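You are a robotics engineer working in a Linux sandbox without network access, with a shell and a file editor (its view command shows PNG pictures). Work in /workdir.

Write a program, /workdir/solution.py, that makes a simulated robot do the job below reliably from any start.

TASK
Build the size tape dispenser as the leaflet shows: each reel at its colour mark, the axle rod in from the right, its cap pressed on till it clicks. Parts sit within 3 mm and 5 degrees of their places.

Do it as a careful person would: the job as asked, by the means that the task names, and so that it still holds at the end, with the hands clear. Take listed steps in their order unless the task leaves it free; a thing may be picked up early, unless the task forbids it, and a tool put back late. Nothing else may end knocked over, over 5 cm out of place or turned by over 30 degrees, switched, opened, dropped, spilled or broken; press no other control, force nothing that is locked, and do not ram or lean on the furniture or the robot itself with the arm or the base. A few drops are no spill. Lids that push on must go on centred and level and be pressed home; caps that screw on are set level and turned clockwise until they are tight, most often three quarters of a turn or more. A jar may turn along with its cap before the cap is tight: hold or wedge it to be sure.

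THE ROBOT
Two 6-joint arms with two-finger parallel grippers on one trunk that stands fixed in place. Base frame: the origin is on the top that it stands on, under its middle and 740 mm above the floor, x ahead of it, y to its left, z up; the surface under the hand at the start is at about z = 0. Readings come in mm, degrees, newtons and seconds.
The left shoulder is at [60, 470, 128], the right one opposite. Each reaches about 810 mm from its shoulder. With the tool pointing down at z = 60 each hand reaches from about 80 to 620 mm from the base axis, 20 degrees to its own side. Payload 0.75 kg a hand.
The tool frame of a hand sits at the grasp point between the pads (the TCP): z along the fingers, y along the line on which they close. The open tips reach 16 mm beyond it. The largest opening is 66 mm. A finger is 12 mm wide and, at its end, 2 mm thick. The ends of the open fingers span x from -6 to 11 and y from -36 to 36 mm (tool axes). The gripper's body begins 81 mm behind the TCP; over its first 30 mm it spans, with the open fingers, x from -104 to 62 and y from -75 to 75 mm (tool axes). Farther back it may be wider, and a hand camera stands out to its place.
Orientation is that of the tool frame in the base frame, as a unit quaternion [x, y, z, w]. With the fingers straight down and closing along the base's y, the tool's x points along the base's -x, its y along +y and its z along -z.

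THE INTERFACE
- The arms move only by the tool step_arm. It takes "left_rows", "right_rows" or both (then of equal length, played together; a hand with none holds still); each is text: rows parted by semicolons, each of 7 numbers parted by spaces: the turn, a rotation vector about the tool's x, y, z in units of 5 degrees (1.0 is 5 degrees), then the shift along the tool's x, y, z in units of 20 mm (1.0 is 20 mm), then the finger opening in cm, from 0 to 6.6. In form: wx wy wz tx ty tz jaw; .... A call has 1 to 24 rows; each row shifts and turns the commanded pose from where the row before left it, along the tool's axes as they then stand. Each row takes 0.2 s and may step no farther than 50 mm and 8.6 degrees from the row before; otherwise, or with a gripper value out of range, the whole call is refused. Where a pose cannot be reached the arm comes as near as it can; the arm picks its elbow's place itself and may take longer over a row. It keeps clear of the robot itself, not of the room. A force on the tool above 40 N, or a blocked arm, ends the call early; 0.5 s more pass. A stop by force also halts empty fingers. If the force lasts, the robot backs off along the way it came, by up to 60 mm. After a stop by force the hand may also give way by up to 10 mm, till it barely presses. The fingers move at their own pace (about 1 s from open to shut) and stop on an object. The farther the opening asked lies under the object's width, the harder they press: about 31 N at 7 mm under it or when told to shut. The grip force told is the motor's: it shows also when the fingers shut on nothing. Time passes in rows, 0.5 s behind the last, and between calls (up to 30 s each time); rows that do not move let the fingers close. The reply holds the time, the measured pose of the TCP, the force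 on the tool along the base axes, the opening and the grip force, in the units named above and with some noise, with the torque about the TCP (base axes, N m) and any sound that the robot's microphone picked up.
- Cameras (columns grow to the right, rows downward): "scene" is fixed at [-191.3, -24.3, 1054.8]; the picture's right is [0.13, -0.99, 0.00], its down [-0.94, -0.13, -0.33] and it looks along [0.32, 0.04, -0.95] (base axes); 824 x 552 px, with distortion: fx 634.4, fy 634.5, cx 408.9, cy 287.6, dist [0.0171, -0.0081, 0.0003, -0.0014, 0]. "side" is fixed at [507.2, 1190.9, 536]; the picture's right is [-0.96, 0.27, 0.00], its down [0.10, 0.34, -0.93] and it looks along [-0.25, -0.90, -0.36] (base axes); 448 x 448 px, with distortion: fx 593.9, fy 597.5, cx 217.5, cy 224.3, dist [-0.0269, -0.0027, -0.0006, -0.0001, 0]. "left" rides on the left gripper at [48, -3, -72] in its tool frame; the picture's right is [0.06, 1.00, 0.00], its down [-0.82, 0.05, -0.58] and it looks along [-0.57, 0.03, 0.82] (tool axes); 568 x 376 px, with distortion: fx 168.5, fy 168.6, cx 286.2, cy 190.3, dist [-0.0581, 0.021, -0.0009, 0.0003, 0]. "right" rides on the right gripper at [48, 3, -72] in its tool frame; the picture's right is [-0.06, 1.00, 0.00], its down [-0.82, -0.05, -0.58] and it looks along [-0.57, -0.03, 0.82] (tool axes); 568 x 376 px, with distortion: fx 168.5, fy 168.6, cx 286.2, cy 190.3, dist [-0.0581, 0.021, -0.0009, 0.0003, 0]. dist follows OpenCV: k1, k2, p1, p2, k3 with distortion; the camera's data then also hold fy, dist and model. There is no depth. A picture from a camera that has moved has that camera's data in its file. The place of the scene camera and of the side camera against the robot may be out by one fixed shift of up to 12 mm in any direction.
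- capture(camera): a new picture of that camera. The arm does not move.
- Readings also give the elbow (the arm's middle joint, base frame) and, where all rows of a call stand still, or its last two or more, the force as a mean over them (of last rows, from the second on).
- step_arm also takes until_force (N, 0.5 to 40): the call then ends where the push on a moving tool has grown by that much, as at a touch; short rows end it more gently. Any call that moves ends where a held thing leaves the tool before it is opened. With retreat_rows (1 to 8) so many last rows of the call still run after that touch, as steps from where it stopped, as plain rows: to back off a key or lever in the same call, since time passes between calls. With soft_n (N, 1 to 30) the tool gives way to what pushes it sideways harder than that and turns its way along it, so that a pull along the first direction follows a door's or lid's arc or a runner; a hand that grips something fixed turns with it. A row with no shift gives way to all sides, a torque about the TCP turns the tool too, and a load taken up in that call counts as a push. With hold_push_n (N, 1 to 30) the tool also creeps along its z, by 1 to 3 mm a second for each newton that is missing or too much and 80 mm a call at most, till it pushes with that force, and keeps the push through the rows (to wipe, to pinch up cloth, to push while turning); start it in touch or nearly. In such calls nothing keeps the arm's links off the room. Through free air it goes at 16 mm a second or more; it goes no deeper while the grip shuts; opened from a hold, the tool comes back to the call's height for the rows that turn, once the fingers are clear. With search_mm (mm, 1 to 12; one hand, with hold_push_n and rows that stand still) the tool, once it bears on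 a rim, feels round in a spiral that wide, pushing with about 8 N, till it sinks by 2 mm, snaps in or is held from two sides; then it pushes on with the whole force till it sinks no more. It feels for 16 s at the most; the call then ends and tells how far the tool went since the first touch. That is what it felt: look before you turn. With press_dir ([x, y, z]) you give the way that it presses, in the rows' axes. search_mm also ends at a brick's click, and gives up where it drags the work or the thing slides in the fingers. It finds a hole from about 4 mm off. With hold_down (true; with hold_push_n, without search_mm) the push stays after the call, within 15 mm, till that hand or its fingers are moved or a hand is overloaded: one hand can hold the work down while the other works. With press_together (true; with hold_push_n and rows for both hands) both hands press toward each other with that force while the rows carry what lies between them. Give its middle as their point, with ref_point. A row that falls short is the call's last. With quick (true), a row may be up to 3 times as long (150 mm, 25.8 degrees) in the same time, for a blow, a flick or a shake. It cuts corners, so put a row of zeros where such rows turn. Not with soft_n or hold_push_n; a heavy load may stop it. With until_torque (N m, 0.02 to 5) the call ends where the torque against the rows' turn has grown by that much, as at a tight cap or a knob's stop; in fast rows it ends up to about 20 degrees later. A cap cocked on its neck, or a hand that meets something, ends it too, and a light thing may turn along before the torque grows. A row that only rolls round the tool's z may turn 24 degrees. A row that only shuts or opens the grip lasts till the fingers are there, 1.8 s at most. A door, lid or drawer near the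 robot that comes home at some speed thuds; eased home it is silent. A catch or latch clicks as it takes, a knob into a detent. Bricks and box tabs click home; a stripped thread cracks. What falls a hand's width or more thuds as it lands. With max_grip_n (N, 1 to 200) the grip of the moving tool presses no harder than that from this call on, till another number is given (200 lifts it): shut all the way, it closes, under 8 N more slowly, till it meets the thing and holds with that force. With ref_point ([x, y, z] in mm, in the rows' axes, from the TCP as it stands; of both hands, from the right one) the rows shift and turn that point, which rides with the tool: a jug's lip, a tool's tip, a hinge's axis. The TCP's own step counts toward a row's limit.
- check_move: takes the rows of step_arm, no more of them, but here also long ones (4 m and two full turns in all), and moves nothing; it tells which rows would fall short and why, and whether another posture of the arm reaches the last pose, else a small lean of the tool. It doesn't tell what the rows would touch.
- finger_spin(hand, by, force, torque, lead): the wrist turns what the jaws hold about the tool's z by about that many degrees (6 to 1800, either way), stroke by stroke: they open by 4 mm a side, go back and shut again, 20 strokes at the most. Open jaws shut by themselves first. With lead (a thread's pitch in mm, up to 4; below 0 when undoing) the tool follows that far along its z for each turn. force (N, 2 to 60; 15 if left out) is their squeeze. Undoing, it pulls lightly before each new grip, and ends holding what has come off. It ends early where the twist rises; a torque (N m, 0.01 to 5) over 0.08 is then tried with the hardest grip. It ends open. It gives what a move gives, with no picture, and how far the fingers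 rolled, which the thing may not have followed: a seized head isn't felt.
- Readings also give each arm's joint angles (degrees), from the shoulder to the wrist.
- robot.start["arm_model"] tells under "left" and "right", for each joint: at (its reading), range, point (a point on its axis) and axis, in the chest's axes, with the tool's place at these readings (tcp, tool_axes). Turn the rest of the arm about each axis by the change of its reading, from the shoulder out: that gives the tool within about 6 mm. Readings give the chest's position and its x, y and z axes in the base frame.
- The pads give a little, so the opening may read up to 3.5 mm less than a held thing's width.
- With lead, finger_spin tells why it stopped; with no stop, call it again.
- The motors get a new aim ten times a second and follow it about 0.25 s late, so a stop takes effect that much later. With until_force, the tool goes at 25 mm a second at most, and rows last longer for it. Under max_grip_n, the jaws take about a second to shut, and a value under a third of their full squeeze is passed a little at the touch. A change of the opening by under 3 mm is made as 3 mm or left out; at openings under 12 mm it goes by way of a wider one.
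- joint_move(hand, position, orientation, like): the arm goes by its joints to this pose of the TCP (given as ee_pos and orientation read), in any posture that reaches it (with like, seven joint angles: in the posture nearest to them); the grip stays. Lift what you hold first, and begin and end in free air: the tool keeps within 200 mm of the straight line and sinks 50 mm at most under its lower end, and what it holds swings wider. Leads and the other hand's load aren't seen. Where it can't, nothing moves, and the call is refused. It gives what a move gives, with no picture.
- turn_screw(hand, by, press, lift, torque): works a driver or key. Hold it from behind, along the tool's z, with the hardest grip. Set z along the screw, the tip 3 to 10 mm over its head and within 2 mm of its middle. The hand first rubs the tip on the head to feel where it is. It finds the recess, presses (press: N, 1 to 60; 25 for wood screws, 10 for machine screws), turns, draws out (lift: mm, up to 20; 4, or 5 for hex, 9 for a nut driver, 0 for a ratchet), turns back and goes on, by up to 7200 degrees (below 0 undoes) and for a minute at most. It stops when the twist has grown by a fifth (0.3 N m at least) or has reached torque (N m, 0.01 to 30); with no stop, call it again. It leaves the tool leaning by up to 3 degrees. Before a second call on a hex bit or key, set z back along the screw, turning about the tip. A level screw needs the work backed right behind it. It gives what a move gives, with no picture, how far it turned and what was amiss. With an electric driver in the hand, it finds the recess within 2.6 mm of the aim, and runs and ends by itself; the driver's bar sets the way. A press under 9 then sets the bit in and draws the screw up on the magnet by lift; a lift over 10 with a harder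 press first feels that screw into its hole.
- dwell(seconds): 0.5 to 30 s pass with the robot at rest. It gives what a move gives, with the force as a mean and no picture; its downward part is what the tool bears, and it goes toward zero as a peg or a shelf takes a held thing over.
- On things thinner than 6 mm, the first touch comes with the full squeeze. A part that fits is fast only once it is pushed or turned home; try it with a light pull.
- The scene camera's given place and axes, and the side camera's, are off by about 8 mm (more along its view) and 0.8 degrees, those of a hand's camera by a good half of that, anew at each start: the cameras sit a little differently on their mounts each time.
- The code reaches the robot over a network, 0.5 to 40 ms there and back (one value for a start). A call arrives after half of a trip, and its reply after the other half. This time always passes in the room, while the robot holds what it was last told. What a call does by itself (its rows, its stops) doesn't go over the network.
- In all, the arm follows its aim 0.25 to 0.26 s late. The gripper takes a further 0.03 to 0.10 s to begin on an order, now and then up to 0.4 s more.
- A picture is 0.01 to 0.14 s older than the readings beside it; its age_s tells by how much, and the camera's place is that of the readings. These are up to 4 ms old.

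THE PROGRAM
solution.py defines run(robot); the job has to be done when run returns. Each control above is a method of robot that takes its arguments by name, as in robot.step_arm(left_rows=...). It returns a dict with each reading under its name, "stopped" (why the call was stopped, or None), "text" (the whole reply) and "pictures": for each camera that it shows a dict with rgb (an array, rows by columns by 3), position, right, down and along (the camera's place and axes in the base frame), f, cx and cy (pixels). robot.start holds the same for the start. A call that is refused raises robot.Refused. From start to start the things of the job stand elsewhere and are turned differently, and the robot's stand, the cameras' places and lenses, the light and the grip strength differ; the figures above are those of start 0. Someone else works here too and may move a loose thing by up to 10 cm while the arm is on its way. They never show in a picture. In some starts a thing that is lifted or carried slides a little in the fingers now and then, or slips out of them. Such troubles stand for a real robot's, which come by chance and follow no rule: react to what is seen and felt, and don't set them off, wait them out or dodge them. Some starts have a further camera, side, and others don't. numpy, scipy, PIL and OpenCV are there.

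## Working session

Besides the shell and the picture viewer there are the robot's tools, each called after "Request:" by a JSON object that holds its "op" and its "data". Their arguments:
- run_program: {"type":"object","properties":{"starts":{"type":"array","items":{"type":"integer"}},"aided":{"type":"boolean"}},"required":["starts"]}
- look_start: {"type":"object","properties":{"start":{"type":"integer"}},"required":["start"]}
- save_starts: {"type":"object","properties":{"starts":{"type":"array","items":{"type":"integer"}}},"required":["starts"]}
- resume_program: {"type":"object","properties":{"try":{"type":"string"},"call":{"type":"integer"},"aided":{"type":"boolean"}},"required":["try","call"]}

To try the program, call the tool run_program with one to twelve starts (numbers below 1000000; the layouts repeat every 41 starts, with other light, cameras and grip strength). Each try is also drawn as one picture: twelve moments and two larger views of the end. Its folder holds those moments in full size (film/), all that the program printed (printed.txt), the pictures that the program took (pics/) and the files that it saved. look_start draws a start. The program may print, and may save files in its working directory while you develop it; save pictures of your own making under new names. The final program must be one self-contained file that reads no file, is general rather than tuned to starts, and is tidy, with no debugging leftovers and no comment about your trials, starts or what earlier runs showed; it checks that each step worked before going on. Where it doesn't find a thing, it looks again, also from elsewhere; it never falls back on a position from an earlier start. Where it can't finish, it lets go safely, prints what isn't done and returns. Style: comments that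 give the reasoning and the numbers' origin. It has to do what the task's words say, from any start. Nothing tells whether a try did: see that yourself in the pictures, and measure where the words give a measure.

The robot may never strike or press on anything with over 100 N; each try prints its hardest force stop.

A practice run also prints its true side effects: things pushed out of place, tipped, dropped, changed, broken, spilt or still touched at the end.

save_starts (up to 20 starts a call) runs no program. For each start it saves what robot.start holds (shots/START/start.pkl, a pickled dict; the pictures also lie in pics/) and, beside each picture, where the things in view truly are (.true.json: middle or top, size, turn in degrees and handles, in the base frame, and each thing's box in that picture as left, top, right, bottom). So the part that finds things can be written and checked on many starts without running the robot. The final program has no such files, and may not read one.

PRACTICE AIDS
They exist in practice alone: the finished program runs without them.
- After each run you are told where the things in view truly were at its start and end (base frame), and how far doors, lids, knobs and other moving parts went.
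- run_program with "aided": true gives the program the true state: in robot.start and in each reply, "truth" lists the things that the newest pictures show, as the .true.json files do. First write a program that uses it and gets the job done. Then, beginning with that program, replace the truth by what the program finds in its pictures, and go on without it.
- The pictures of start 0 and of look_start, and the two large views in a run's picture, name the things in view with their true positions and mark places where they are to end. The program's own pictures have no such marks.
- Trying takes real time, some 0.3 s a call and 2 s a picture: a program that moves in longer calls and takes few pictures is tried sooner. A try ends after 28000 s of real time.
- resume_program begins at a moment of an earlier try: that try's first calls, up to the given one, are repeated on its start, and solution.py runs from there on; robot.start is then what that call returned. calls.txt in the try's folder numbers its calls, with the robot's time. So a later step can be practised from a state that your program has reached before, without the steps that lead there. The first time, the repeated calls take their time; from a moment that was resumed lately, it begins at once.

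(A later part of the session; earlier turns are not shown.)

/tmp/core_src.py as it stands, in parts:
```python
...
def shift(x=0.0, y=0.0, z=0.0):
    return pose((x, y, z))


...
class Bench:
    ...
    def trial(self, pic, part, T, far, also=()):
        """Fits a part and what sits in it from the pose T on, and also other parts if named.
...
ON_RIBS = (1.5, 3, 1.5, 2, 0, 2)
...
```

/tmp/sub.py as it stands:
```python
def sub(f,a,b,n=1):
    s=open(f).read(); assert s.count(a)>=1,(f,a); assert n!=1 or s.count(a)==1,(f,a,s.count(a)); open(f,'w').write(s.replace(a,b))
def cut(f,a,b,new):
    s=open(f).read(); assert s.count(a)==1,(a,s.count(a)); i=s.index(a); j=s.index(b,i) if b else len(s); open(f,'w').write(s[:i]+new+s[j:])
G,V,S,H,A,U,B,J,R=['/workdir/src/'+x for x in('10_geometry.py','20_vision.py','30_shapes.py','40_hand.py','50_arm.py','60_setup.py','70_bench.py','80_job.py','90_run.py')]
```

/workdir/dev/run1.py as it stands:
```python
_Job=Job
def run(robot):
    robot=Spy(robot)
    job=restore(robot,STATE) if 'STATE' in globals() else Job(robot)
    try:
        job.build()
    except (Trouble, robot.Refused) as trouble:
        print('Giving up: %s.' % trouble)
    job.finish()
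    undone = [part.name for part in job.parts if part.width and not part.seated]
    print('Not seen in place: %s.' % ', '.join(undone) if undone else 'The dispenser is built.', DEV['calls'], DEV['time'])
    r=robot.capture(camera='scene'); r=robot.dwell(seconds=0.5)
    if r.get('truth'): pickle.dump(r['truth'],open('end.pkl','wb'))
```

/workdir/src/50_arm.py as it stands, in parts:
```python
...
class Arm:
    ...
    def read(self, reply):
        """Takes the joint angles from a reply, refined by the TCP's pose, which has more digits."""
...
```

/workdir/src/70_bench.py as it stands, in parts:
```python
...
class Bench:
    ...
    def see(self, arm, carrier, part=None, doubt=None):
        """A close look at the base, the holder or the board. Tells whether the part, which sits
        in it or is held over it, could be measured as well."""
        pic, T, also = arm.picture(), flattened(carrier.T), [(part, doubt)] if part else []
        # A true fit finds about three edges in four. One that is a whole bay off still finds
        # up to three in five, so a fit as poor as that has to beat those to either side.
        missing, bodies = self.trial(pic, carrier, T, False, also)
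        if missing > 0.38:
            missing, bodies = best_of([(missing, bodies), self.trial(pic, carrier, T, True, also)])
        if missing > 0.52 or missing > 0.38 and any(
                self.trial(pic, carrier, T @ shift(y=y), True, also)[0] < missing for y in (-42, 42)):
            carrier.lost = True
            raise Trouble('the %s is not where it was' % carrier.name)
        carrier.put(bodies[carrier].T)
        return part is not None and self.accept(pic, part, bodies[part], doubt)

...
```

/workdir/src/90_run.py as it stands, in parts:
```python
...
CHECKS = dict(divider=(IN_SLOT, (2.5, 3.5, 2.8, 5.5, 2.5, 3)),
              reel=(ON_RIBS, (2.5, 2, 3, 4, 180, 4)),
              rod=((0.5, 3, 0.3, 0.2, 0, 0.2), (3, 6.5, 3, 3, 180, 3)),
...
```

View /workdir/v/a.png

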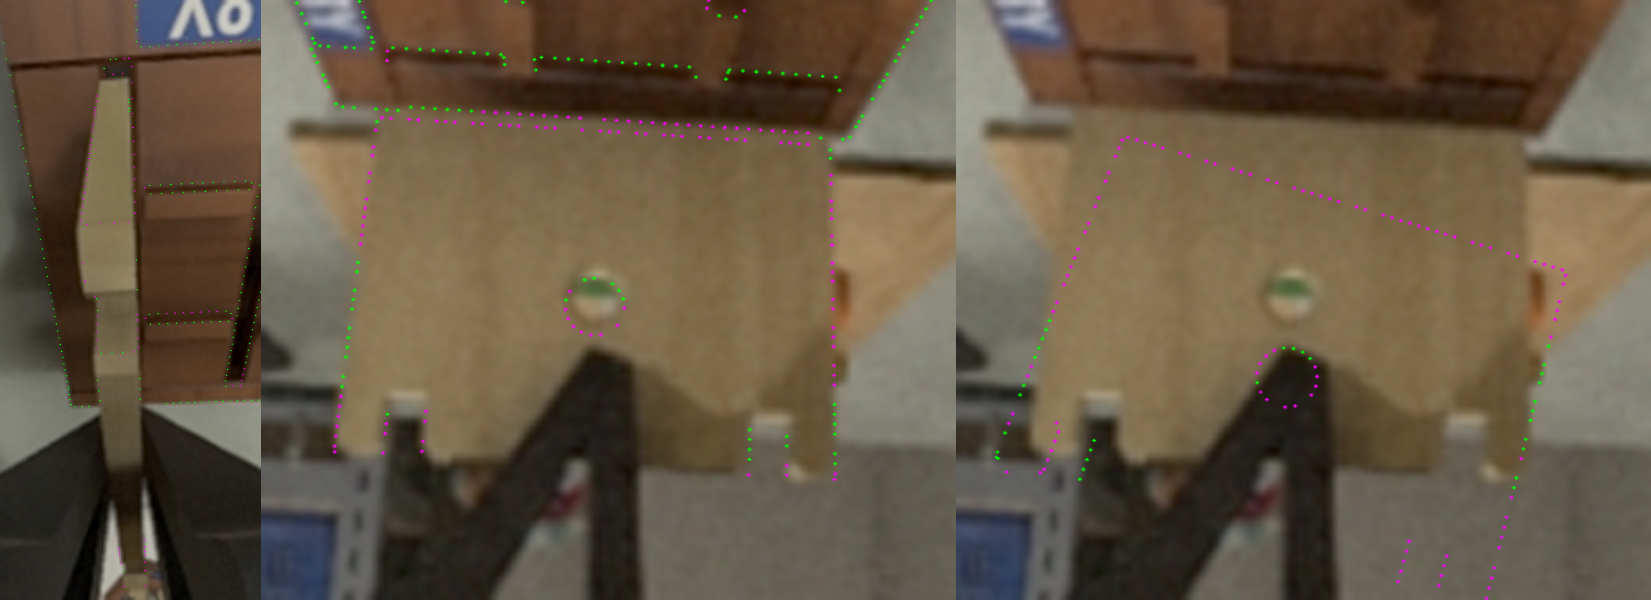

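```bash
cd /workdir; cat > /tmp/e.py <<'E'
exec(open('/tmp/sub.py').read())
sub(B,"""        if missing > 0.52 or missing > 0.38 and any(
                self.trial(pic, carrier, T @ shift(y=y), True, also)[0] < missing for y in (-42, 42)):
""","""        if missing > 0.52 or missing > 0.38 and min(
                (0, -42, 42), key=lambda y: self.trial(pic, carrier, T @ shift(y=y), True)[0]) != 0:
""")
sub(R,"reel=(ON_RIBS, (2.5, 2, 3, 4, 180, 4)),","reel=(ON_RIBS, (2.5, 1.8, 3, 4, 180, 4)),")
E
python /tmp/e.py; cat src/30_shapes.py src/50_arm.py; dev/build.sh run1.py
```

```text
# ---------------------------------------------------------------------------
# The parts, as measured in close pictures. In each part's own axes y runs along
# the dispenser (to the left), x away from the colour marks and z up.
# ---------------------------------------------------------------------------

COLOURS = ('red', 'yellow', 'green', 'blue')
SLOTS = (-84, -42, 0, 42, 84)           # y of the base's slots, and of the holder's
BAYS = (63, 21, -21, -63)               # y of the colour marks and their reels
RESTS = (-115, -77, -39)                # y of the rod and the rollers on the board
AXLE_X, AXLE_Z = 4.0, 50.4              # the line of the dividers' holes, in the base's axes
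FACE = 87.0                             # y of the outer dividers' outer faces, either way
NOTCHES, NOTCH_Z = (41, -33), 77.2      # where the rollers lie
KNOB, TIP = -42.0, 146.0                # y of the face of the rod's knob, and of its tip
KNOB_END = KNOB - 17.9


def spans(start, cuts, half_width, end):
    """What is left between start and end when a gap is cut about each of cuts."""
    return np.r_[start, np.add.outer(cuts, [-half_width, half_width]).ravel(), end].reshape(-1, 2)


def make_base(colours):
    """Five slots between two rims, and for each reel a colour mark and a pair of ribs."""
    floor, deck, rim, chamfer = 10.5, 20.9, 22.0, 0.2
    x0, x1, whole = AXLE_X - 51.3, AXLE_X + 51.3, (-110, 110)
    s = Shape().box((-64, 64), whole, (0, floor - 0.1), 'walnut')
    s.box((-64, x0 - chamfer), whole, (floor, rim), 'walnut').box((x1 + chamfer, 64), whole, (floor, rim), 'walnut')
    s.box((x0 - chamfer, x0), whole, (floor, deck), 'walnut', None)
    s.box((x1, x1 + chamfer), whole, (floor, deck), 'walnut', None)
    for y0, y1 in spans(-110, SLOTS, 3.3, 110):
        s.box((x0, x1), (y0, y1), (floor, deck - chamfer), 'walnut', None)
        s.box((x0, x1), (y0 + chamfer * (y0 > -110), y1 - chamfer * (y1 < 110)), (deck - chamfer, deck), 'walnut', None)
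    for y in whole:
        s.line((x0, y, deck), (x1, y, deck))
    for y in SLOTS:
        s.box((x0, x1), (y - 3.3, y + 3.3), (floor - 0.1, deck - chamfer), 'groove')
    for colour, y in zip(colours, BAYS):
        s.box((-62.6, -49.3), (y - 16.5, y + 16.5), (rim, rim + 0.02), colour, 2.0)
        for x in (AXLE_X - 20.65, AXLE_X + 20.65):
            s.box((x - 3.25, x + 3.25), (y - 14.9, y + 14.9), (deck, 27), 'walnut')
    return s


def make_divider():
    """About the middle of its countersunk hole; two notches in its top."""
    faces, notch_floor, top, chamfer = (-3, 3), 22.9, 35.0, 2.1
    s = Shape().box((-50, 50), faces, (-40, notch_floor), 'ply', 2.0)
    for x0, x1 in spans(-50, (-37, 37), 4.35, 50):
        s.box((x0, x1), faces, (notch_floor, top - chamfer), 'ply', None)
        s.box((x0 + chamfer, x1 - chamfer), faces, (top - chamfer, top), 'ply', None)
        for y in faces:
            s.line((x0 + chamfer, y, top), (x1 - chamfer, y, top), 2.0)
            for x in (x0, x1):
                s.line((x, y, notch_floor), (x, y, top - chamfer), 2.0)
        for x in (x0, x1):
            s.line((x, -3, top - chamfer), (x, 3, top - chamfer), 1.5)
    return s.round(6.15, (-3.02, 3.02), 'hole')


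def make_holder():
    """A plate with two slotted rails, in which the dividers stand at first."""
    s = Shape().box((-55, 55), (-110, 110), (0, 5), 'rack')
    for ys in spans(-105, SLOTS, 3.3, 105):
        for x in (-30, 30):
            s.box((x - 6.15, x + 6.15), ys, (5, 18.3), 'rack')
    return s


def make_board():
    """With two notched rests for the rollers and the rod."""
    s = Shape().box((-114.8, 114.8), (-139.6, 139.6), (0, 8), 'board', 4.0)
    for ys in spans(-133.6, RESTS, 5, -21):
        for x in (-60, 60):
            s.box((x - 4.8, x + 4.8), ys, (8, 26), 'board')
    return s


def make_reel(colour):
    s = Shape().round(28, (-12, -10.05), colour).round(28, (10.05, 12), colour)
    return s.round(26.7, (-10.05, 10.05), 'tape').round(10.8, (-12.02, 12.02), 'hole')


def make_cap():
    """Its opening faces -y; its closed end is chamfered."""
    s = Shape().round(10.95, (-10, 8), 'orange', spacing=1.2).round(9, (8, 10), 'orange', spacing=None)
    return s.round(9, (10, 10.02), 'orange', spacing=1.2)


def make_rod(spacing=2.0):
    """About the point where it is gripped, just clear of the rest that it lies on.
    The knob's chamfers shine, so it looks a millimetre shorter at either end than it is."""
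    s = Shape().round(11.8, (KNOB_END + 1.2, KNOB - 1), 'knob', spacing=1.5)
    s.round(3.9, (KNOB - 1, TIP - 11), 'steel', spacing=spacing)
    return s.round(2.5, (TIP - 11, TIP), 'steel', spacing=spacing)


def make_roller():
    s = Shape().round(7.8, (-99.9, -90.3), 'brass').round(7.8, (90.3, 99.9), 'brass')
    return s.round(3.9, (-90.3, 90.3), 'brass')


BASE, DIVIDER, HOLDER, BOARD = make_base(COLOURS), make_divider(), make_holder(), make_board()
CAP, ROD, ROLLER = make_cap(), make_rod(), make_roller()
THREADED_ROD = make_rod(None)       # in the base the steel mirrors the wood, and only the knob shows well
REELS = {colour: make_reel(colour) for colour in COLOURS}
# The room that the leaflet (A3) and its stand take up, about the middle of its lower edge,
# with 8 mm more for the doubt in its place.
LEAFLET = Shape().box((-8, 170), (-218, 218), (-8, 305), 'table', None)
LYING = turn('x', 90)       # a reel or the cap with its axis upright


def read_marks(pictures):
    """The colours of the marks from left to right, from pictures placed in the base's axes."""
    # Beside the lettering, at both ends of each mark.
    points = np.array([[(x, y + side, 22) for x in (-59, -56, -53) for side in (-14, 14)] for y in BAYS], float)
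    votes = 0
    for pic in pictures:
        uv = pic.project(points)
        tints = pic.sample(uv, pic.tints())
        votes = votes + np.array([(likeness(tints, colour) * pic.shows(uv)).sum(1) for colour in COLOURS])
    return [COLOURS[i] for i in linear_sum_assignment(-votes.T)[1]]


def find_leaflet(pic):
    """The pose of the leaflet, which leans back by 27 degrees, by the pattern of its eight drawings."""
    y, z = (v.ravel() for v in np.meshgrid(np.arange(-225, 226, 10.0), np.arange(-15, 240, 15.0)))
    dark = 0.3 * ((np.abs(y) > 210) | (z < 0))
    for y0, z0, half_height, depth in ((148, 200, 18, 1), (48, 195, 25, 0.4), (-52, 197, 25, 0.4), (-152, 197, 22, 0.3),
                                       (130, 50, 35, 0.3), (48, 65, 25, 0.4), (-52, 72, 24, 0.9), (-152, 72, 29, 1)):
        dark[np.hypot((y - y0) / 46, (z - z0) / half_height) < 1] = depth
    sheet, light = np.c_[0 * y, y, z], cv2.GaussianBlur(pic.tints()[..., 0], (0, 0), 2.0)
    places = np.stack(np.meshgrid(np.arange(380, 581, 5), np.arange(-180, 201, 5), [0]), -1).reshape(-1, 1, 3)
    found = []
    for yaw in (-5, 0, 5):
        lean = turn('z', yaw) @ turn('y', 27)
        uv = pic.project(places + apply(lean, sheet))
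        shown = pic.shows(uv)
        a, b = (shown * (v - (shown * v).sum(1, keepdims=True) / (shown.sum(1, keepdims=True) + 1e-6))
                for v in (-pic.sample(uv, light), dark))
        score = (unit(a) * unit(b)).sum(1) * shown.mean(1) ** 0.25
        found.append((score.max(), shift(*places[score.argmax(), 0]) @ lean))
    return max(found, key=lambda entry: entry[0])[1]


# ---------------------------------------------------------------------------
# One arm. Its readings are off by a fixed angle in each joint and a fixed shift,
# which calibrate() finds; all poses given to it or taken from it are true ones.
# ---------------------------------------------------------------------------

class Trouble(Exception):
    """A step did not go as planned."""


# N m per radian, from presses on the table.
STIFFNESS = np.array([80, 280, 250, 50, 45, 15.0])


class Arm:
    def __init__(self, robot, side):
        self.robot, self.side = robot, side
        self.sign = 1 if side == 'left' else -1
        self.shoulder = np.array([60.0, 470.0 * self.sign, 128.0])
        self.errors, self.drag = np.zeros(9), np.ones(6)
        self.mount = step_pose(MOUNTS[side])
        self.heard, self.least_gap = [], 0.0
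        self.read(robot.start)
        self.aim, self.bent, self.jaw = self.q.copy(), np.zeros(6), OPEN
        # Out of the other arm's way and out of the scene camera's view.
        self.rest = shift(290, 490 * self.sign, 210) @ DOWN

    def read(self, reply):
        """Takes the joint angles from a reply, refined by the TCP's pose, which has more digits."""
        def get(name):
            return np.array(reply[self.side + '_' + name], float)

        # The third of the seven angles is no joint; the left arm counts its turns the other way.
        q = get('joint angles')[[0, 1, 3, 4, 5, 6]] * [-self.sign, 1, 1, -self.sign, 1, -self.sign]
        T = forward(self.shoulder, q)
        tilt = Rotation.from_quat(get('orientation')) * Rotation.from_matrix(T[:3, :3]).inv()
        off = np.r_[get('ee_pos') - T[:3, 3], np.degrees(tilt.as_rotvec())]
        J, trust = jacobian(self.shoulder, q), np.array([1, 1, 1, 2, 2, 2.0])
        self.q = q + np.linalg.solve((J.T * trust) @ J + 4 * np.eye(6), (J.T * trust) @ off)
        self.gap, self.force = float(get('finger_gap')), get('ft_force')
        self.reply = reply
        if reply.get('heard'):
            self.heard.append(str(reply['heard']))

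    def pose_at(self, q, errors=None):
        errors = self.errors if errors is None else errors
        return forward(self.shoulder + errors[6:], q + errors[:6])

    @property
    def T(self):
        return self.pose_at(self.q)

    def joints_for(self, T, near=None):
        return backward(self.shoulder + self.errors[6:], T, near) - self.errors[:6]

    def room(self, T):
        """How easily the arm takes this pose, roughly in degrees to spare; below 0 it cannot.

        An elbow under 32 degrees is nearly straight and cannot be placed finely, and a
        wrist bent by under 12 degrees has to whirl its forearm about for small turns.
        """
        q = self.joints_for(T)
        return min((q - JOINT_LOW).min() - 6, (JOINT_HIGH - q).min() - 6, q[2] - 32, q[4] - 12)

    def friction(self):
        """How far each joint rests short of its aim, in degrees, as slow sweeps show it.
        At the shoulder and the elbow it grows with the arm's overhang."""
        overhang = np.clip(self.q[1], -10, 50) + 10
        return self.drag * [0.25, 0.26 + 0.012 * overhang, 0.32 + 0.003 * overhang, 0.08, 0.08, 0.2]

    def rows(self, aims):
        """The rows that take the commanded pose through these joint angles."""
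        poses = [forward(self.shoulder, q) for q in [self.aim] + list(aims)]
        steps = [pose_step(inv(A) @ B) for A, B in zip(poses, poses[1:])]
        return ';'.join(' '.join('%.5f' % v for v in np.r_[s[3:] / 5, s[:3] / 20, self.jaw / 10]) for s in steps)

    def send(self, aims, **options):
        for i in range(0, len(aims), 24):
            part = aims[i:i + 24]
            self.read(self.robot.step_arm(**{self.side + '_rows': self.rows(part)}, **options))
            self.aim = part[-1]
            if self.reply['stopped']:
                self.aim, self.bent = self.q.copy(), np.zeros(6)
                raise Trouble('the %s arm was stopped: %s' % (self.side, self.reply['stopped']))
            if self.gap < self.least_gap:
                raise Trouble('the %s hand has lost its load' % self.side)

    def bend(self, force, point):
        """How far to aim each joint past its angle for a point (tool axes) to push with this force.
        Aiming the tool straight into what it touches would make it slide off sideways."""
        J = jacobian(self.shoulder, self.q)
        lever = self.T[:3, :3] @ np.asarray(point, float)
        torques = np.degrees((J[:3].T + np.cross(np.radians(J[3:].T), lever)) @ force) / 1000
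        return np.degrees(torques / STIFFNESS)

    def aims(self, path, bend):
        """The aims for a path of joint angles: each lies past its angle by the friction, in the
        way that the joint moves, and by a bend that grows or fades along the path."""
        friction, before = self.friction(), self.q + self.bent
        lead, aims = np.clip(self.aim - before, -friction, friction), []
        for q in path + np.linspace(self.bent, bend, len(path) + 1)[1:]:
            lead, before = np.clip(lead + 5 * (q - before), -friction, friction), q
            aims.append(q + lead)
        self.bent = bend
        return aims

    def follow(self, path, touching=False, **options):
        friction, start = self.friction(), self.q
        first, aims = np.clip(self.aim - self.bent - start, -friction, friction), self.aims(path, np.zeros(6))
        self.send(self.thinned(aims), **options)
        if not touching:
            lead = aims[-1] - path[-1]
            # The robot does not tell its aim, so in free air it is reckoned anew from where the
            # joints came to rest. One that turned about and fell short has more friction than thought.
            turned = (first * lead < -0.8 * friction ** 2) & (np.abs(path[-1] - start) > 1)
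            short = np.clip((path[-1] - self.q) / (2 * lead + 1e-9), -0.6, 0.6)
            self.drag[:3] = np.clip(self.drag * (1 + 0.2 * short * turned), 0.6, 2.0)[:3]
            self.aim = self.q + lead
            if norm((self.pose_at(path[-1]) - self.T)[:3, 3]) > 20:
                raise Trouble('the %s arm did not get where it was sent' % self.side)

    def thinned(self, aims):
        """The same way with more steps wherever one is longer than a row may be."""
        result = []
        for a, b in zip([self.aim] + aims, aims):
            step = pose_step(inv(forward(self.shoulder, a)) @ forward(self.shoulder, b))
            n = int(max(norm(step[:3]) / 42, norm(step[3:]) / 7.6)) + 1
            result += list(np.linspace(a, b, n + 1)[1:])
        return result

    def line(self, T, pace=30.0, about=(0, 0, 0), **options):
        """Straight to T, at pace mm a row at most; the point about (tool axes) goes straight."""
        start, end, path = self.T @ shift(*about), T @ shift(*about), [self.q]
        step = pose_step(inv(start) @ end)
        n = int(max(norm(step[:3]), 4.3 * norm(step[3:])) / pace) + 1
        for i in range(n):
            P = between(start, end, (i + 1) / n) @ inv(shift(*about))
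            path.append(self.joints_for(P, path[-1]))
            if norm((self.pose_at(path[-1]) - P)[:3, 3]) > 1 or path[-1][2] < 18:
                raise Trouble('the %s arm cannot reach %s' % (self.side, P[:3, 3].round()))
        self.follow(path[1:], **options)

    def pressing(self, T, force, point, rows):
        """The aims for going to T, a short way off, while a push builds up."""
        return self.aims(np.linspace(self.q, self.joints_for(T, self.q), rows + 1)[1:], self.bend(force, point))

    def press(self, T, force, point):
        self.send(self.pressing(T, force, point, 3))

    def miss(self, T, points, way):
        """How far the points (tool axes) lie from where T puts them; along way it counts less."""
        off = apply(self.T, points) - apply(T, points)
        return norm(off - 0.6 * np.outer(off @ way, way), axis=1).max()

    def settle(self, T, tolerance=0.8, points=((0, 0, 0),), way=UP, tries=8):
        """Corrects till the miss is within tolerance. Each move scatters by nearly a
        millimetre, so the tolerance is eased a little with every try."""
        for attempt in range(tries):
            if self.miss(T, points, way) < tolerance * (1 + 0.1 * attempt) \
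                    and norm(pose_step(inv(self.T) @ T)[3:]) < 1.2:
                break
            self.line(T)
        return self.miss(T, points, way)

    def way(self, start, T, floor, points=((0, 0, 0),)):
        """Joint angles from start to the pose T, lifted where one of the points (tool axes)
        would sag below floor: on such a way the hand tilts, and a long load dips."""
        def lowest(P):
            return apply(P, points)[:, 2].min()

        end = self.joints_for(T)
        poses = [self.pose_at(q) for q in np.linspace(start, end, 13)]
        steps = np.array([pose_step(inv(A) @ B) for A, B in zip(poses, poses[1:])])
        n = int(12 * max(norm(steps[:, :3], axis=1).max() / 36, norm(steps[:, 3:], axis=1).max() / 7)) + 2
        floor, path = min(floor, lowest(T), lowest(poses[0])), []
        for share in np.linspace(0, 1, n + 1)[1:]:
            q = start + (end - start) * (share - 0.06 * np.sin(2 * np.pi * share))
            P = self.pose_at(q)
            path.append(self.joints_for(shift(z=floor - lowest(P)) @ P, q) if lowest(P) < floor else q)
        return path

    def swing(self, T, floor):
        self.follow(self.way(self.q, T, floor))

    def raised(self, T, height):
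        """T lifted to height, and drawn toward the shoulder if it is out of reach there."""
        return self.within_reach(shift(z=max(height - T[2, 3], 0)) @ T)

    def within_reach(self, T):
        for _ in range(60):
            if self.joints_for(T)[2] > 26:
                break
            T = shift(*4 * unit((self.shoulder - T[:3, 3])[:2])) @ T
        return T

    def grip(self, jaw):
        self.jaw, self.least_gap = float(np.clip(jaw, 0, OPEN)), 0.0
        self.send([self.aim])

    def picture(self):
        self.read(self.robot.dwell(seconds=0.5))
        pic = Picture(self.robot.capture(camera=self.side)['pictures'][self.side])
        pic.q, pic.gap = self.q, self.gap
        return self.place(pic)

    def place(self, pic):
        """Puts a picture of this hand's camera where the arm was when it was taken."""
        pic.tool = self.pose_at(pic.q)
        pic.pivot, pic.T = pic.tool.copy(), pic.tool @ self.mount
        pic.blind = finger_mask(pic, self.mount)
        return pic

    def view_of(self, point, facing, distance):
        """The pose that shows point from distance, in the part of the picture clear of the fingers."""
        sight = self.mount[:3, 3] + distance * unit([-0.25, 0, 0.97])
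        return self.within_reach(pose(np.asarray(point) - facing[:3, :3] @ sight, facing[:3, :3]))
built
```

Request:
{"op": "run_program", "data": {"starts": [44,48,49,51,56,57,58,59], "aided": true}}

```text
start 44: the program ran to its end; ended at 1300 s after 894 calls; force stops 0; side effects: none; picture: runs/032_start44/film.png
truly, at the start (base frame, mm): tape dispenser base middle [337.0, 0.0, 14.0], turned -90.0 degrees; plywood divider middle [327.0, 364.0, 43.0], turned -90.0 degrees; plywood divider middle [327.0, 322.0, 43.0], turned -90.0 degrees; plywood divider middle [327.0, 280.0, 43.0], turned -90.0 degrees; plywood divider middle [327.0, 238.0, 43.0], turned -90.0 degrees; plywood divider middle [327.0, 196.0, 43.0], turned -90.0 degrees; size tape reel middle [359.0, -280.0, 20.0], turned -90.0 degrees; size tape reel middle [292.0, -162.0, 20.0], turned 56.0 degrees; size tape reel middle [399.0, -186.0, 20.0], turned -173.0 degrees; size tape reel middle [275.0, -280.0, 20.0], turned 30.0 degrees; axle rod middle [347.0, -415.0, 26.0], turned -90.0 degrees; guide roller middle [347.0, -339.0, 26.0], turned -90.0 degrees; guide roller middle [347.0, -377.0, 26.0], turned -90.0 degrees; end cap middle [545.0, -251.0, 10.0], turned -94.0 degrees; reel board middle [347.0, -300.0, 13.0], turned -90.0 degrees; tape dispenser leaflet middle [581.0, 9.0, 133.0], turned -88.0 degrees
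truly, at the end (base frame, mm): tape dispenser base middle [338.0, 0.0, 14.0], turned -90.0 degrees; plywood divider middle [342.0, 84.0, 48.0], turned -90.0 degrees; plywood divider middle [342.0, 42.0, 48.0], turned -90.0 degrees; plywood divider middle [342.0, 0.0, 48.0], turned -90.0 degrees; plywood divider middle [343.0, -42.0, 48.0], turned -90.0 degrees; plywood divider middle [343.0, -84.0, 48.0], turned -90.0 degrees; size tape reel middle [342.0, 63.0, 50.0], turned 0.0 degrees; size tape reel middle [343.0, 21.0, 50.0], turned -180.0 degrees; size tape reel middle [342.0, -21.0, 49.0], turned -180.0 degrees; size tape reel middle [344.0, -63.0, 50.0], turned 2.0 degrees; axle rod middle [343.0, -2.0, 49.0], turned 1.0 degrees; guide roller middle [379.0, -1.0, 77.0], turned 1.0 degrees; guide roller middle [305.0, -1.0, 77.0], turned 1.0 degrees; end cap middle [341.0, 100.0, 49.0], turned 1.0 degrees; hemmed pair of shorts middle [331.0, -576.0, 32.0], its own corners (two of the hem, then the upper outer ends) [[317.0, -557.0, 1.0], [319.0, -640.0, 1.0], [383.0, -636.0, 3.0], [384.0, -515.0, 2.0]], the middle of its top edge [394.0, -573.0, 2.0], 16% lying open; teal t-shirt middle [380.0, 584.0, 32.0], its own corners (two of the hem, then the upper outer ends) [[301.0, 580.0, 1.0], [373.0, 588.0, 1.0], [429.0, 486.0, 1.0], [325.0, 661.0, 1.0]], the middle of its top edge [464.0, 562.0, 5.0], 20% lying open
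[135] TROUBLE the divider does not sit right
The dispenser is built. 892 1299.2

start 48: the program ran to its end; ended at 1245 s after 873 calls; force stops 0; side effects: none; picture: runs/032_start48/film.png
truly, at the start (base frame, mm): tape dispenser base middle [281.0, -43.0, 14.0], turned -78.0 degrees; plywood divider middle [296.0, 317.0, 43.0], turned -102.0 degrees; plywood divider middle [287.0, 276.0, 43.0], turned -102.0 degrees; plywood divider middle [279.0, 235.0, 43.0], turned -102.0 degrees; plywood divider middle [270.0, 194.0, 43.0], turned -102.0 degrees; plywood divider middle [261.0, 153.0, 43.0], turned -102.0 degrees; size tape reel middle [309.0, -330.0, 20.0], turned -90.0 degrees; size tape reel middle [184.0, -210.0, 18.0], turned -2.0 degrees; size tape reel middle [309.0, -248.0, 20.0], turned -10.0 degrees; size tape reel middle [225.0, -330.0, 20.0], turned 30.0 degrees; axle rod middle [297.0, -465.0, 26.0], turned -90.0 degrees; guide roller middle [297.0, -389.0, 26.0], turned -90.0 degrees; guide roller middle [297.0, -427.0, 26.0], turned -90.0 degrees; end cap middle [439.0, -305.0, 10.0], turned -119.0 degrees; teal t-shirt middle [330.0, 534.0, 32.0], its own corners (two of the hem, then the upper outer ends) [[251.0, 530.0, 1.0], [323.0, 538.0, 1.0], [379.0, 436.0, 1.0], [275.0, 611.0, 1.0]], the middle of its top edge [414.0, 512.0, 5.0], 20% lying open; reel board middle [297.0, -350.0, 13.0], turned -90.0 degrees
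truly, at the end (base frame, mm): tape dispenser base middle [280.0, -38.0, 14.0], turned -78.0 degrees; plywood divider middle [265.0, 44.0, 48.0], turned -78.0 degrees; plywood divider middle [274.0, 3.0, 48.0], turned -78.0 degrees; plywood divider middle [284.0, -38.0, 48.0], turned -78.0 degrees; plywood divider middle [293.0, -79.0, 48.0], turned -77.0 degrees; plywood divider middle [302.0, -120.0, 48.0], turned -78.0 degrees; size tape reel middle [270.0, 22.0, 50.0], turned 12.0 degrees; size tape reel middle [280.0, -18.0, 50.0], turned 12.0 degrees; size tape reel middle [288.0, -59.0, 50.0], turned 12.0 degrees; size tape reel middle [297.0, -98.0, 49.0], turned -168.0 degrees; axle rod middle [285.0, -41.0, 49.0], turned 13.0 degrees; guide roller middle [320.0, -29.0, 77.0], turned 13.0 degrees; guide roller middle [248.0, -47.0, 77.0], turned 12.0 degrees; end cap middle [262.0, 57.0, 49.0], turned -167.0 degrees; teal t-shirt middle [330.0, 534.0, 32.0], its own corners (two of the hem, then the upper outer ends) [[251.0, 530.0, 1.0], [323.0, 538.0, 1.0], [379.0, 436.0, 1.0], [275.0, 611.0, 1.0]], the middle of its top edge [414.0, 512.0, 5.0], 20% lying open; hemmed pair of shorts middle [281.0, -626.0, 32.0], its own corners (two of the hem, then the upper outer ends) [[267.0, -607.0, 1.0], [269.0, -690.0, 1.0], [333.0, -686.0, 3.0], [334.0, -565.0, 2.0]], the middle of its top edge [344.0, -623.0, 2.0], 16% lying open
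The dispenser is built. 871 1244.0

start 49: the program ran to its end; ended at 1288 s after 886 calls; force stops 0; side effects: none; picture: runs/032_start49/film.png
truly, at the start (base frame, mm): tape dispenser base middle [287.0, 50.0, 14.0], turned -90.0 degrees; plywood divider middle [277.0, 414.0, 43.0], turned -90.0 degrees; plywood divider middle [277.0, 372.0, 43.0], turned -90.0 degrees; plywood divider middle [277.0, 330.0, 43.0], turned -90.0 degrees; plywood divider middle [277.0, 288.0, 43.0], turned -90.0 degrees; plywood divider middle [277.0, 246.0, 43.0], turned -90.0 degrees; size tape reel middle [309.0, -230.0, 20.0], turned -90.0 degrees; size tape reel middle [217.0, -123.0, 20.0], turned 15.0 degrees; size tape reel middle [339.0, -113.0, 20.0], turned -89.0 degrees; size tape reel middle [225.0, -230.0, 20.0], turned 30.0 degrees; axle rod middle [297.0, -365.0, 26.0], turned -90.0 degrees; guide roller middle [297.0, -289.0, 26.0], turned -90.0 degrees; guide roller middle [297.0, -327.0, 26.0], turned -90.0 degrees; end cap middle [463.0, -168.0, 10.0], turned 150.0 degrees; tape dispenser leaflet middle [542.0, 80.0, 133.0], turned -86.0 degrees; reel board middle [297.0, -250.0, 13.0], turned -90.0 degrees
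truly, at the end (base frame, mm): tape dispenser base middle [287.0, 50.0, 14.0], turned -90.0 degrees; plywood divider middle [292.0, 134.0, 48.0], turned -90.0 degrees; plywood divider middle [292.0, 92.0, 48.0], turned -90.0 degrees; plywood divider middle [292.0, 50.0, 48.0], turned -90.0 degrees; plywood divider middle [292.0, 8.0, 48.0], turned -90.0 degrees; plywood divider middle [292.0, -34.0, 48.0], turned -90.0 degrees; size tape reel middle [290.0, 113.0, 49.0], turned -180.0 degrees; size tape reel middle [290.0, 71.0, 50.0], turned 0.0 degrees; size tape reel middle [290.0, 29.0, 49.0], turned -180.0 degrees; size tape reel middle [291.0, -11.0, 49.0], turned 180.0 degrees; axle rod middle [292.0, 48.0, 49.0], turned 0.0 degrees; guide roller middle [329.0, 51.0, 77.0], turned 0.0 degrees; guide roller middle [254.0, 52.0, 77.0], turned 0.0 degrees; end cap middle [292.0, 149.0, 49.0], turned -180.0 degrees; hemmed pair of shorts middle [281.0, -526.0, 32.0], its own corners (two of the hem, then the upper outer ends) [[267.0, -507.0, 1.0], [269.0, -589.0, 1.0], [333.0, -585.0, 3.0], [334.0, -465.0, 2.0]], the middle of its top edge [344.0, -523.0, 2.0], 16% lying open; teal t-shirt middle [330.0, 634.0, 32.0], its own corners (two of the hem, then the upper outer ends) [[251.0, 630.0, 1.0], [323.0, 638.0, 1.0], [379.0, 536.0, 1.0], [275.0, 711.0, 1.0]], the middle of its top edge [414.0, 612.0, 5.0], 20% lying open
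[546] TROUBLE the blue reel does not sit right
The dispenser is built. 884 1287.0

start 51: the program ran to its end; ended at 289 s after 114 calls; force stops 0; side effects: none; picture: runs/032_start51/film.png
truly, at the start (base frame, mm): tape dispenser base middle [336.0, 19.0, 14.0], turned -99.0 degrees; plywood divider middle [324.0, 369.0, 43.0], turned -92.0 degrees; plywood divider middle [322.0, 327.0, 43.0], turned -92.0 degrees; plywood divider middle [320.0, 285.0, 43.0], turned -92.0 degrees; plywood divider middle [319.0, 243.0, 43.0], turned -92.0 degrees; plywood divider middle [317.0, 201.0, 43.0], turned -92.0 degrees; size tape reel middle [363.0, -275.0, 20.0], turned -90.0 degrees; size tape reel middle [149.0, -201.0, 12.0], turned -9.0 degrees; size tape reel middle [363.0, -193.0, 20.0], turned -10.0 degrees; size tape reel middle [277.0, -219.0, 20.0], turned -123.0 degrees; axle rod middle [351.0, -411.0, 26.0], turned -90.0 degrees; guide roller middle [351.0, -335.0, 26.0], turned -90.0 degrees; guide roller middle [351.0, -373.0, 26.0], turned -90.0 degrees; end cap middle [458.0, -287.0, 18.0], turned -88.0 degrees; tape dispenser leaflet middle [593.0, 11.0, 133.0], turned -90.0 degrees; reel board middle [351.0, -295.0, 13.0], turned -90.0 degrees
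truly, at the end (base frame, mm): tape dispenser base middle [261.0, 36.0, 14.0], turned -95.0 degrees; plywood divider middle [324.0, 369.0, 43.0], turned -92.0 degrees; plywood divider middle [322.0, 327.0, 43.0], turned -92.0 degrees; plywood divider middle [320.0, 285.0, 43.0], turned -92.0 degrees; plywood divider middle [319.0, 243.0, 43.0], turned -92.0 degrees; plywood divider middle [317.0, 201.0, 43.0], turned -92.0 degrees; size tape reel middle [363.0, -275.0, 20.0], turned -90.0 degrees; size tape reel middle [149.0, -201.0, 12.0], turned -9.0 degrees; size tape reel middle [363.0, -193.0, 20.0], turned -10.0 degrees; size tape reel middle [277.0, -219.0, 20.0], turned -123.0 degrees; axle rod middle [351.0, -411.0, 26.0], turned -90.0 degrees; guide roller middle [351.0, -335.0, 26.0], turned -90.0 degrees; guide roller middle [351.0, -373.0, 26.0], turned -90.0 degrees; end cap middle [458.0, -287.0, 18.0], turned -88.0 degrees; hemmed pair of shorts middle [332.0, -576.0, 32.0], its own corners (two of the hem, then the upper outer ends) [[317.0, -557.0, 1.0], [319.0, -639.0, 1.0], [383.0, -635.0, 3.0], [384.0, -515.0, 2.0]], the middle of its top edge [394.0, -573.0, 2.0], 16% lying open; teal t-shirt middle [380.0, 585.0, 32.0], its own corners (two of the hem, then the upper outer ends) [[301.0, 580.0, 1.0], [373.0, 588.0, 1.0], [429.0, 486.0, 1.0], [325.0, 661.0, 1.0]], the middle of its top edge [464.0, 562.0, 5.0], 20% lying open
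[63] TROUBLE the holder is not where it was
[72] TROUBLE the holder is not where it was
[81] TROUBLE the holder is not where it was
[90] TROUBLE the holder is not where it was
[99] TROUBLE the holder is not where it was
[108] TROUBLE the holder is not where it was
Giving up: the holder is not where it was.
Not seen in place: divider, divider, divider, divider, divider, red reel, yellow reel, green reel, blue reel, rod, cap, roller, roller. 112 287.9

start 56: the program ran to its end; ended at 1623 s after 1069 calls; force stops 0; side effects: none; picture: runs/032_start56/film.png
truly, at the start (base frame, mm): tape dispenser base middle [278.0, 26.0, 14.0], turned -89.0 degrees; plywood divider middle [275.0, 360.0, 43.0], turned -90.0 degrees; plywood divider middle [275.0, 318.0, 43.0], turned -90.0 degrees; plywood divider middle [275.0, 276.0, 43.0], turned -90.0 degrees; plywood divider middle [275.0, 234.0, 43.0], turned -90.0 degrees; plywood divider middle [275.0, 192.0, 43.0], turned -90.0 degrees; size tape reel middle [309.0, -280.0, 20.0], turned -90.0 degrees; size tape reel middle [170.0, -194.0, 18.0], turned 144.0 degrees; size tape reel middle [282.0, -150.0, 18.0], turned -3.0 degrees; size tape reel middle [56.0, -201.0, 12.0], turned -165.0 degrees; axle rod middle [297.0, -415.0, 26.0], turned -90.0 degrees; guide roller middle [297.0, -339.0, 26.0], turned -90.0 degrees; guide roller middle [297.0, -377.0, 26.0], turned -90.0 degrees; end cap middle [408.0, -294.0, 18.0], turned 21.0 degrees; reel board middle [297.0, -300.0, 13.0], turned -90.0 degrees; tape dispenser leaflet middle [555.0, 22.0, 133.0], turned -87.0 degrees
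truly, at the end (base frame, mm): tape dispenser base middle [278.0, 26.0, 14.0], turned -89.0 degrees; plywood divider middle [281.0, 110.0, 48.0], turned -89.0 degrees; plywood divider middle [282.0, 68.0, 48.0], turned -89.0 degrees; plywood divider middle [282.0, 26.0, 48.0], turned -89.0 degrees; plywood divider middle [283.0, -16.0, 48.0], turned -89.0 degrees; plywood divider middle [284.0, -57.0, 48.0], turned -89.0 degrees; size tape reel middle [283.0, 90.0, 50.0], turned 1.0 degrees; size tape reel middle [283.0, 47.0, 50.0], turned 1.0 degrees; size tape reel middle [283.0, 5.0, 49.0], turned 1.0 degrees; size tape reel middle [283.0, -36.0, 49.0], turned -179.0 degrees; axle rod middle [283.0, 24.0, 49.0], turned 1.0 degrees; guide roller middle [319.0, 26.0, 77.0], turned 1.0 degrees; guide roller middle [246.0, 24.0, 77.0], turned 1.0 degrees; end cap middle [281.0, 126.0, 49.0], turned 1.0 degrees; hemmed pair of shorts middle [281.0, -576.0, 32.0], its own corners (two of the hem, then the upper outer ends) [[267.0, -557.0, 1.0], [269.0, -640.0, 1.0], [333.0, -636.0, 3.0], [334.0, -515.0, 2.0]], the middle of its top edge [344.0, -573.0, 2.0], 16% lying open; teal t-shirt middle [330.0, 584.0, 32.0], its own corners (two of the hem, then the upper outer ends) [[251.0, 580.0, 1.0], [323.0, 588.0, 1.0], [379.0, 486.0, 1.0], [275.0, 661.0, 1.0]], the middle of its top edge [414.0, 562.0, 5.0], 20% lying open
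[667] TROUBLE there is no room to grasp the cap
[892] TROUBLE the roller does not sit right
[989] TROUBLE the roller does not sit right
The dispenser is built. 1067 1622.3

start 57: the program ran to its end; ended at 1236 s after 853 calls; force stops 0; side effects: none; picture: runs/032_start57/film.png
truly, at the start (base frame, mm): tape dispenser base middle [331.0, -17.0, 14.0], turned -94.0 degrees; plywood divider middle [327.0, 364.0, 43.0], turned -90.0 degrees; plywood divider middle [327.0, 322.0, 43.0], turned -90.0 degrees; plywood divider middle [327.0, 280.0, 43.0], turned -90.0 degrees; plywood divider middle [327.0, 238.0, 43.0], turned -90.0 degrees; plywood divider middle [327.0, 196.0, 43.0], turned -90.0 degrees; size tape reel middle [354.0, -277.0, 20.0], turned -88.0 degrees; size tape reel middle [267.0, -198.0, 20.0], turned -48.0 degrees; size tape reel middle [425.0, -189.0, 20.0], turned -136.0 degrees; size tape reel middle [270.0, -280.0, 20.0], turned 32.0 degrees; axle rod middle [347.0, -413.0, 26.0], turned -88.0 degrees; guide roller middle [344.0, -337.0, 26.0], turned -88.0 degrees; guide roller middle [345.0, -375.0, 26.0], turned -88.0 degrees; end cap middle [615.0, -257.0, 10.0], turned 157.0 degrees; tape dispenser leaflet middle [585.0, 25.0, 133.0], turned -88.0 degrees; reel board middle [342.0, -297.0, 13.0], turned -88.0 degrees
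truly, at the end (base frame, mm): tape dispenser base middle [331.0, -17.0, 14.0], turned -94.0 degrees; plywood divider middle [341.0, 67.0, 48.0], turned -94.0 degrees; plywood divider middle [338.0, 25.0, 48.0], turned -94.0 degrees; plywood divider middle [335.0, -17.0, 48.0], turned -94.0 degrees; plywood divider middle [332.0, -59.0, 48.0], turned -94.0 degrees; plywood divider middle [329.0, -101.0, 48.0], turned -94.0 degrees; size tape reel middle [339.0, 45.0, 49.0], turned 176.0 degrees; size tape reel middle [337.0, 4.0, 49.0], turned -4.0 degrees; size tape reel middle [333.0, -39.0, 50.0], turned 176.0 degrees; size tape reel middle [330.0, -79.0, 49.0], turned 176.0 degrees; axle rod middle [335.0, -19.0, 49.0], turned -4.0 degrees; guide roller middle [372.0, -19.0, 77.0], turned -4.0 degrees; guide roller middle [298.0, -15.0, 77.0], turned -4.0 degrees; end cap middle [341.0, 82.0, 49.0], turned 176.0 degrees; hemmed pair of shorts middle [332.0, -576.0, 32.0], its own corners (two of the hem, then the upper outer ends) [[317.0, -557.0, 1.0], [319.0, -639.0, 1.0], [383.0, -635.0, 3.0], [384.0, -515.0, 2.0]], the middle of its top edge [394.0, -573.0, 2.0], 16% lying open; teal t-shirt middle [380.0, 585.0, 32.0], its own corners (two of the hem, then the upper outer ends) [[301.0, 580.0, 1.0], [373.0, 588.0, 1.0], [429.0, 486.0, 1.0], [325.0, 661.0, 1.0]], the middle of its top edge [464.0, 562.0, 5.0], 20% lying open
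[331] TROUBLE the right arm was stopped: stopped in row 1 (right hand): the force on the tool changed by as much as was asked; the commanded pose now lies on the row's line, as far along as the tool got
The dispenser is built. 851 1234.8

start 58: the program ran to its end; ended at 1216 s after 824 calls; force stops 0; side effects: none; picture: runs/032_start58/film.png
truly, at the start (base frame, mm): tape dispenser base middle [331.0, 23.0, 14.0], turned -88.0 degrees; plywood divider middle [328.0, 372.0, 43.0], turned -95.0 degrees; plywood divider middle [325.0, 330.0, 43.0], turned -95.0 degrees; plywood divider middle [321.0, 288.0, 43.0], turned -95.0 degrees; plywood divider middle [317.0, 246.0, 43.0], turned -95.0 degrees; plywood divider middle [313.0, 204.0, 43.0], turned -95.0 degrees; size tape reel middle [359.0, -280.0, 20.0], turned -90.0 degrees; size tape reel middle [194.0, -92.0, 12.0], turned -111.0 degrees; size tape reel middle [359.0, -198.0, 20.0], turned -10.0 degrees; size tape reel middle [268.0, -262.0, 20.0], turned -27.0 degrees; axle rod middle [347.0, -415.0, 26.0], turned -90.0 degrees; guide roller middle [347.0, -339.0, 26.0], turned -90.0 degrees; guide roller middle [347.0, -377.0, 26.0], turned -90.0 degrees; end cap middle [495.0, -256.0, 10.0], turned -110.0 degrees; tape dispenser leaflet middle [588.0, 10.0, 133.0], turned -92.0 degrees; divider holder middle [321.0, 288.0, 10.0], turned -95.0 degrees
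truly, at the end (base frame, mm): tape dispenser base middle [331.0, 28.0, 14.0], turned -88.0 degrees; plywood divider middle [332.0, 112.0, 48.0], turned -87.0 degrees; plywood divider middle [334.0, 71.0, 48.0], turned -88.0 degrees; plywood divider middle [336.0, 29.0, 48.0], turned -88.0 degrees; plywood divider middle [338.0, -13.0, 48.0], turned -88.0 degrees; plywood divider middle [339.0, -56.0, 48.0], turned -88.0 degrees; size tape reel middle [333.0, 90.0, 50.0], turned 2.0 degrees; size tape reel middle [334.0, 49.0, 50.0], turned -178.0 degrees; size tape reel middle [337.0, 9.0, 50.0], turned 2.0 degrees; size tape reel middle [339.0, -33.0, 49.0], turned -178.0 degrees; axle rod middle [336.0, 25.0, 49.0], turned 2.0 degrees; guide roller middle [372.0, 31.0, 77.0], turned 2.0 degrees; guide roller middle [299.0, 26.0, 77.0], turned 2.0 degrees; end cap middle [332.0, 126.0, 49.0], turned 2.0 degrees; hemmed pair of shorts middle [331.0, -576.0, 32.0], its own corners (two of the hem, then the upper outer ends) [[317.0, -557.0, 1.0], [319.0, -640.0, 1.0], [383.0, -636.0, 3.0], [384.0, -515.0, 2.0]], the middle of its top edge [394.0, -573.0, 2.0], 16% lying open; teal t-shirt middle [380.0, 584.0, 32.0], its own corners (two of the hem, then the upper outer ends) [[301.0, 580.0, 1.0], [373.0, 588.0, 1.0], [429.0, 486.0, 1.0], [325.0, 661.0, 1.0]], the middle of its top edge [464.0, 562.0, 5.0], 20% lying open
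The dispenser is built. 822 1214.6

start 59: the program ran to its end; ended at 3010 s after 2103 calls; force stops 1, the hardest at 51 N; side effects: hemmed shorts on the floor; hemmed shorts was pushed out of place; picture: runs/032_start59/film.png
truly, at the start (base frame, mm): tape dispenser base middle [280.0, 73.0, 14.0], turned -95.0 degrees; plywood divider middle [289.0, 419.0, 43.0], turned -105.0 degrees; plywood divider middle [278.0, 379.0, 43.0], turned -105.0 degrees; plywood divider middle [267.0, 338.0, 43.0], turned -105.0 degrees; plywood divider middle [256.0, 297.0, 43.0], turned -105.0 degrees; plywood divider middle [245.0, 257.0, 43.0], turned -105.0 degrees; size tape reel middle [309.0, -230.0, 20.0], turned -90.0 degrees; size tape reel middle [219.0, -106.0, 19.0], turned 112.0 degrees; size tape reel middle [343.0, -106.0, 19.0], turned -158.0 degrees; size tape reel middle [225.0, -230.0, 20.0], turned 30.0 degrees; axle rod middle [297.0, -365.0, 26.0], turned -90.0 degrees; guide roller middle [297.0, -289.0, 26.0], turned -90.0 degrees; guide roller middle [297.0, -327.0, 26.0], turned -90.0 degrees; end cap middle [522.0, -226.0, 10.0], turned 22.0 degrees; tape dispenser leaflet middle [542.0, 23.0, 133.0], turned -90.0 degrees; reel board middle [297.0, -250.0, 13.0], turned -90.0 degrees
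truly, at the end (base frame, mm): tape dispenser base middle [245.0, -258.0, 14.0], turned -121.0 degrees; plywood divider middle [291.0, -190.0, 48.0], turned -121.0 degrees; plywood divider middle [270.0, -224.0, 48.0], turned -121.0 degrees; plywood divider middle [248.0, -259.0, 48.0], turned -121.0 degrees; plywood divider middle [226.0, -295.0, 48.0], turned -121.0 degrees; plywood divider middle [205.0, -332.0, 48.0], turned -121.0 degrees; size tape reel middle [280.0, -209.0, 50.0], turned 149.0 degrees; size tape reel middle [262.0, -238.0, 50.0], turned -32.0 degrees; size tape reel middle [240.0, -274.0, 50.0], turned 150.0 degrees; size tape reel middle [218.0, -310.0, 50.0], turned 149.0 degrees; axle rod middle [82.0, -256.0, 8.0], turned -150.0 degrees; guide roller middle [278.0, -561.0, 26.0], turned -82.0 degrees; guide roller middle [283.0, -599.0, 26.0], turned -82.0 degrees; end cap middle [165.0, 202.0, 10.0], turned -145.0 degrees; reel board middle [272.0, -522.0, 13.0], turned -82.0 degrees; teal t-shirt middle [330.0, 634.0, 32.0], its own corners (two of the hem, then the upper outer ends) [[251.0, 630.0, 1.0], [323.0, 638.0, 1.0], [379.0, 536.0, 1.0], [275.0, 711.0, 1.0]], the middle of its top edge [414.0, 612.0, 5.0], 20% lying open
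[643] TROUBLE the rod does not sit right
[789] TROUBLE the rod does not sit right
[856] TROUBLE the rod does not sit right
[922] TROUBLE the rod does not sit right
[988] TROUBLE the rod does not sit right
[1056] TROUBLE the rod does not sit right
[1330] TROUBLE the left arm was stopped: stopped in row 1 (left hand): the force on the tool passed its limit at 51 N (the readings are from after the stop); the commanded pose is now the measured one
[1552] TROUBLE the cap does not snap on
[1784] TROUBLE the cap does not snap on
[2052] TROUBLE the cap does not snap on
[2067] TROUBLE the right arm did not get where it was sent
[2081] TROUBLE the right arm did not get where it was sent
Giving up: the right arm did not get where it was sent.
Not seen in place: divider, divider, divider, divider, divider, red reel, yellow reel, green reel, blue reel, rod, cap, roller, roller. 2101 3009.0
```

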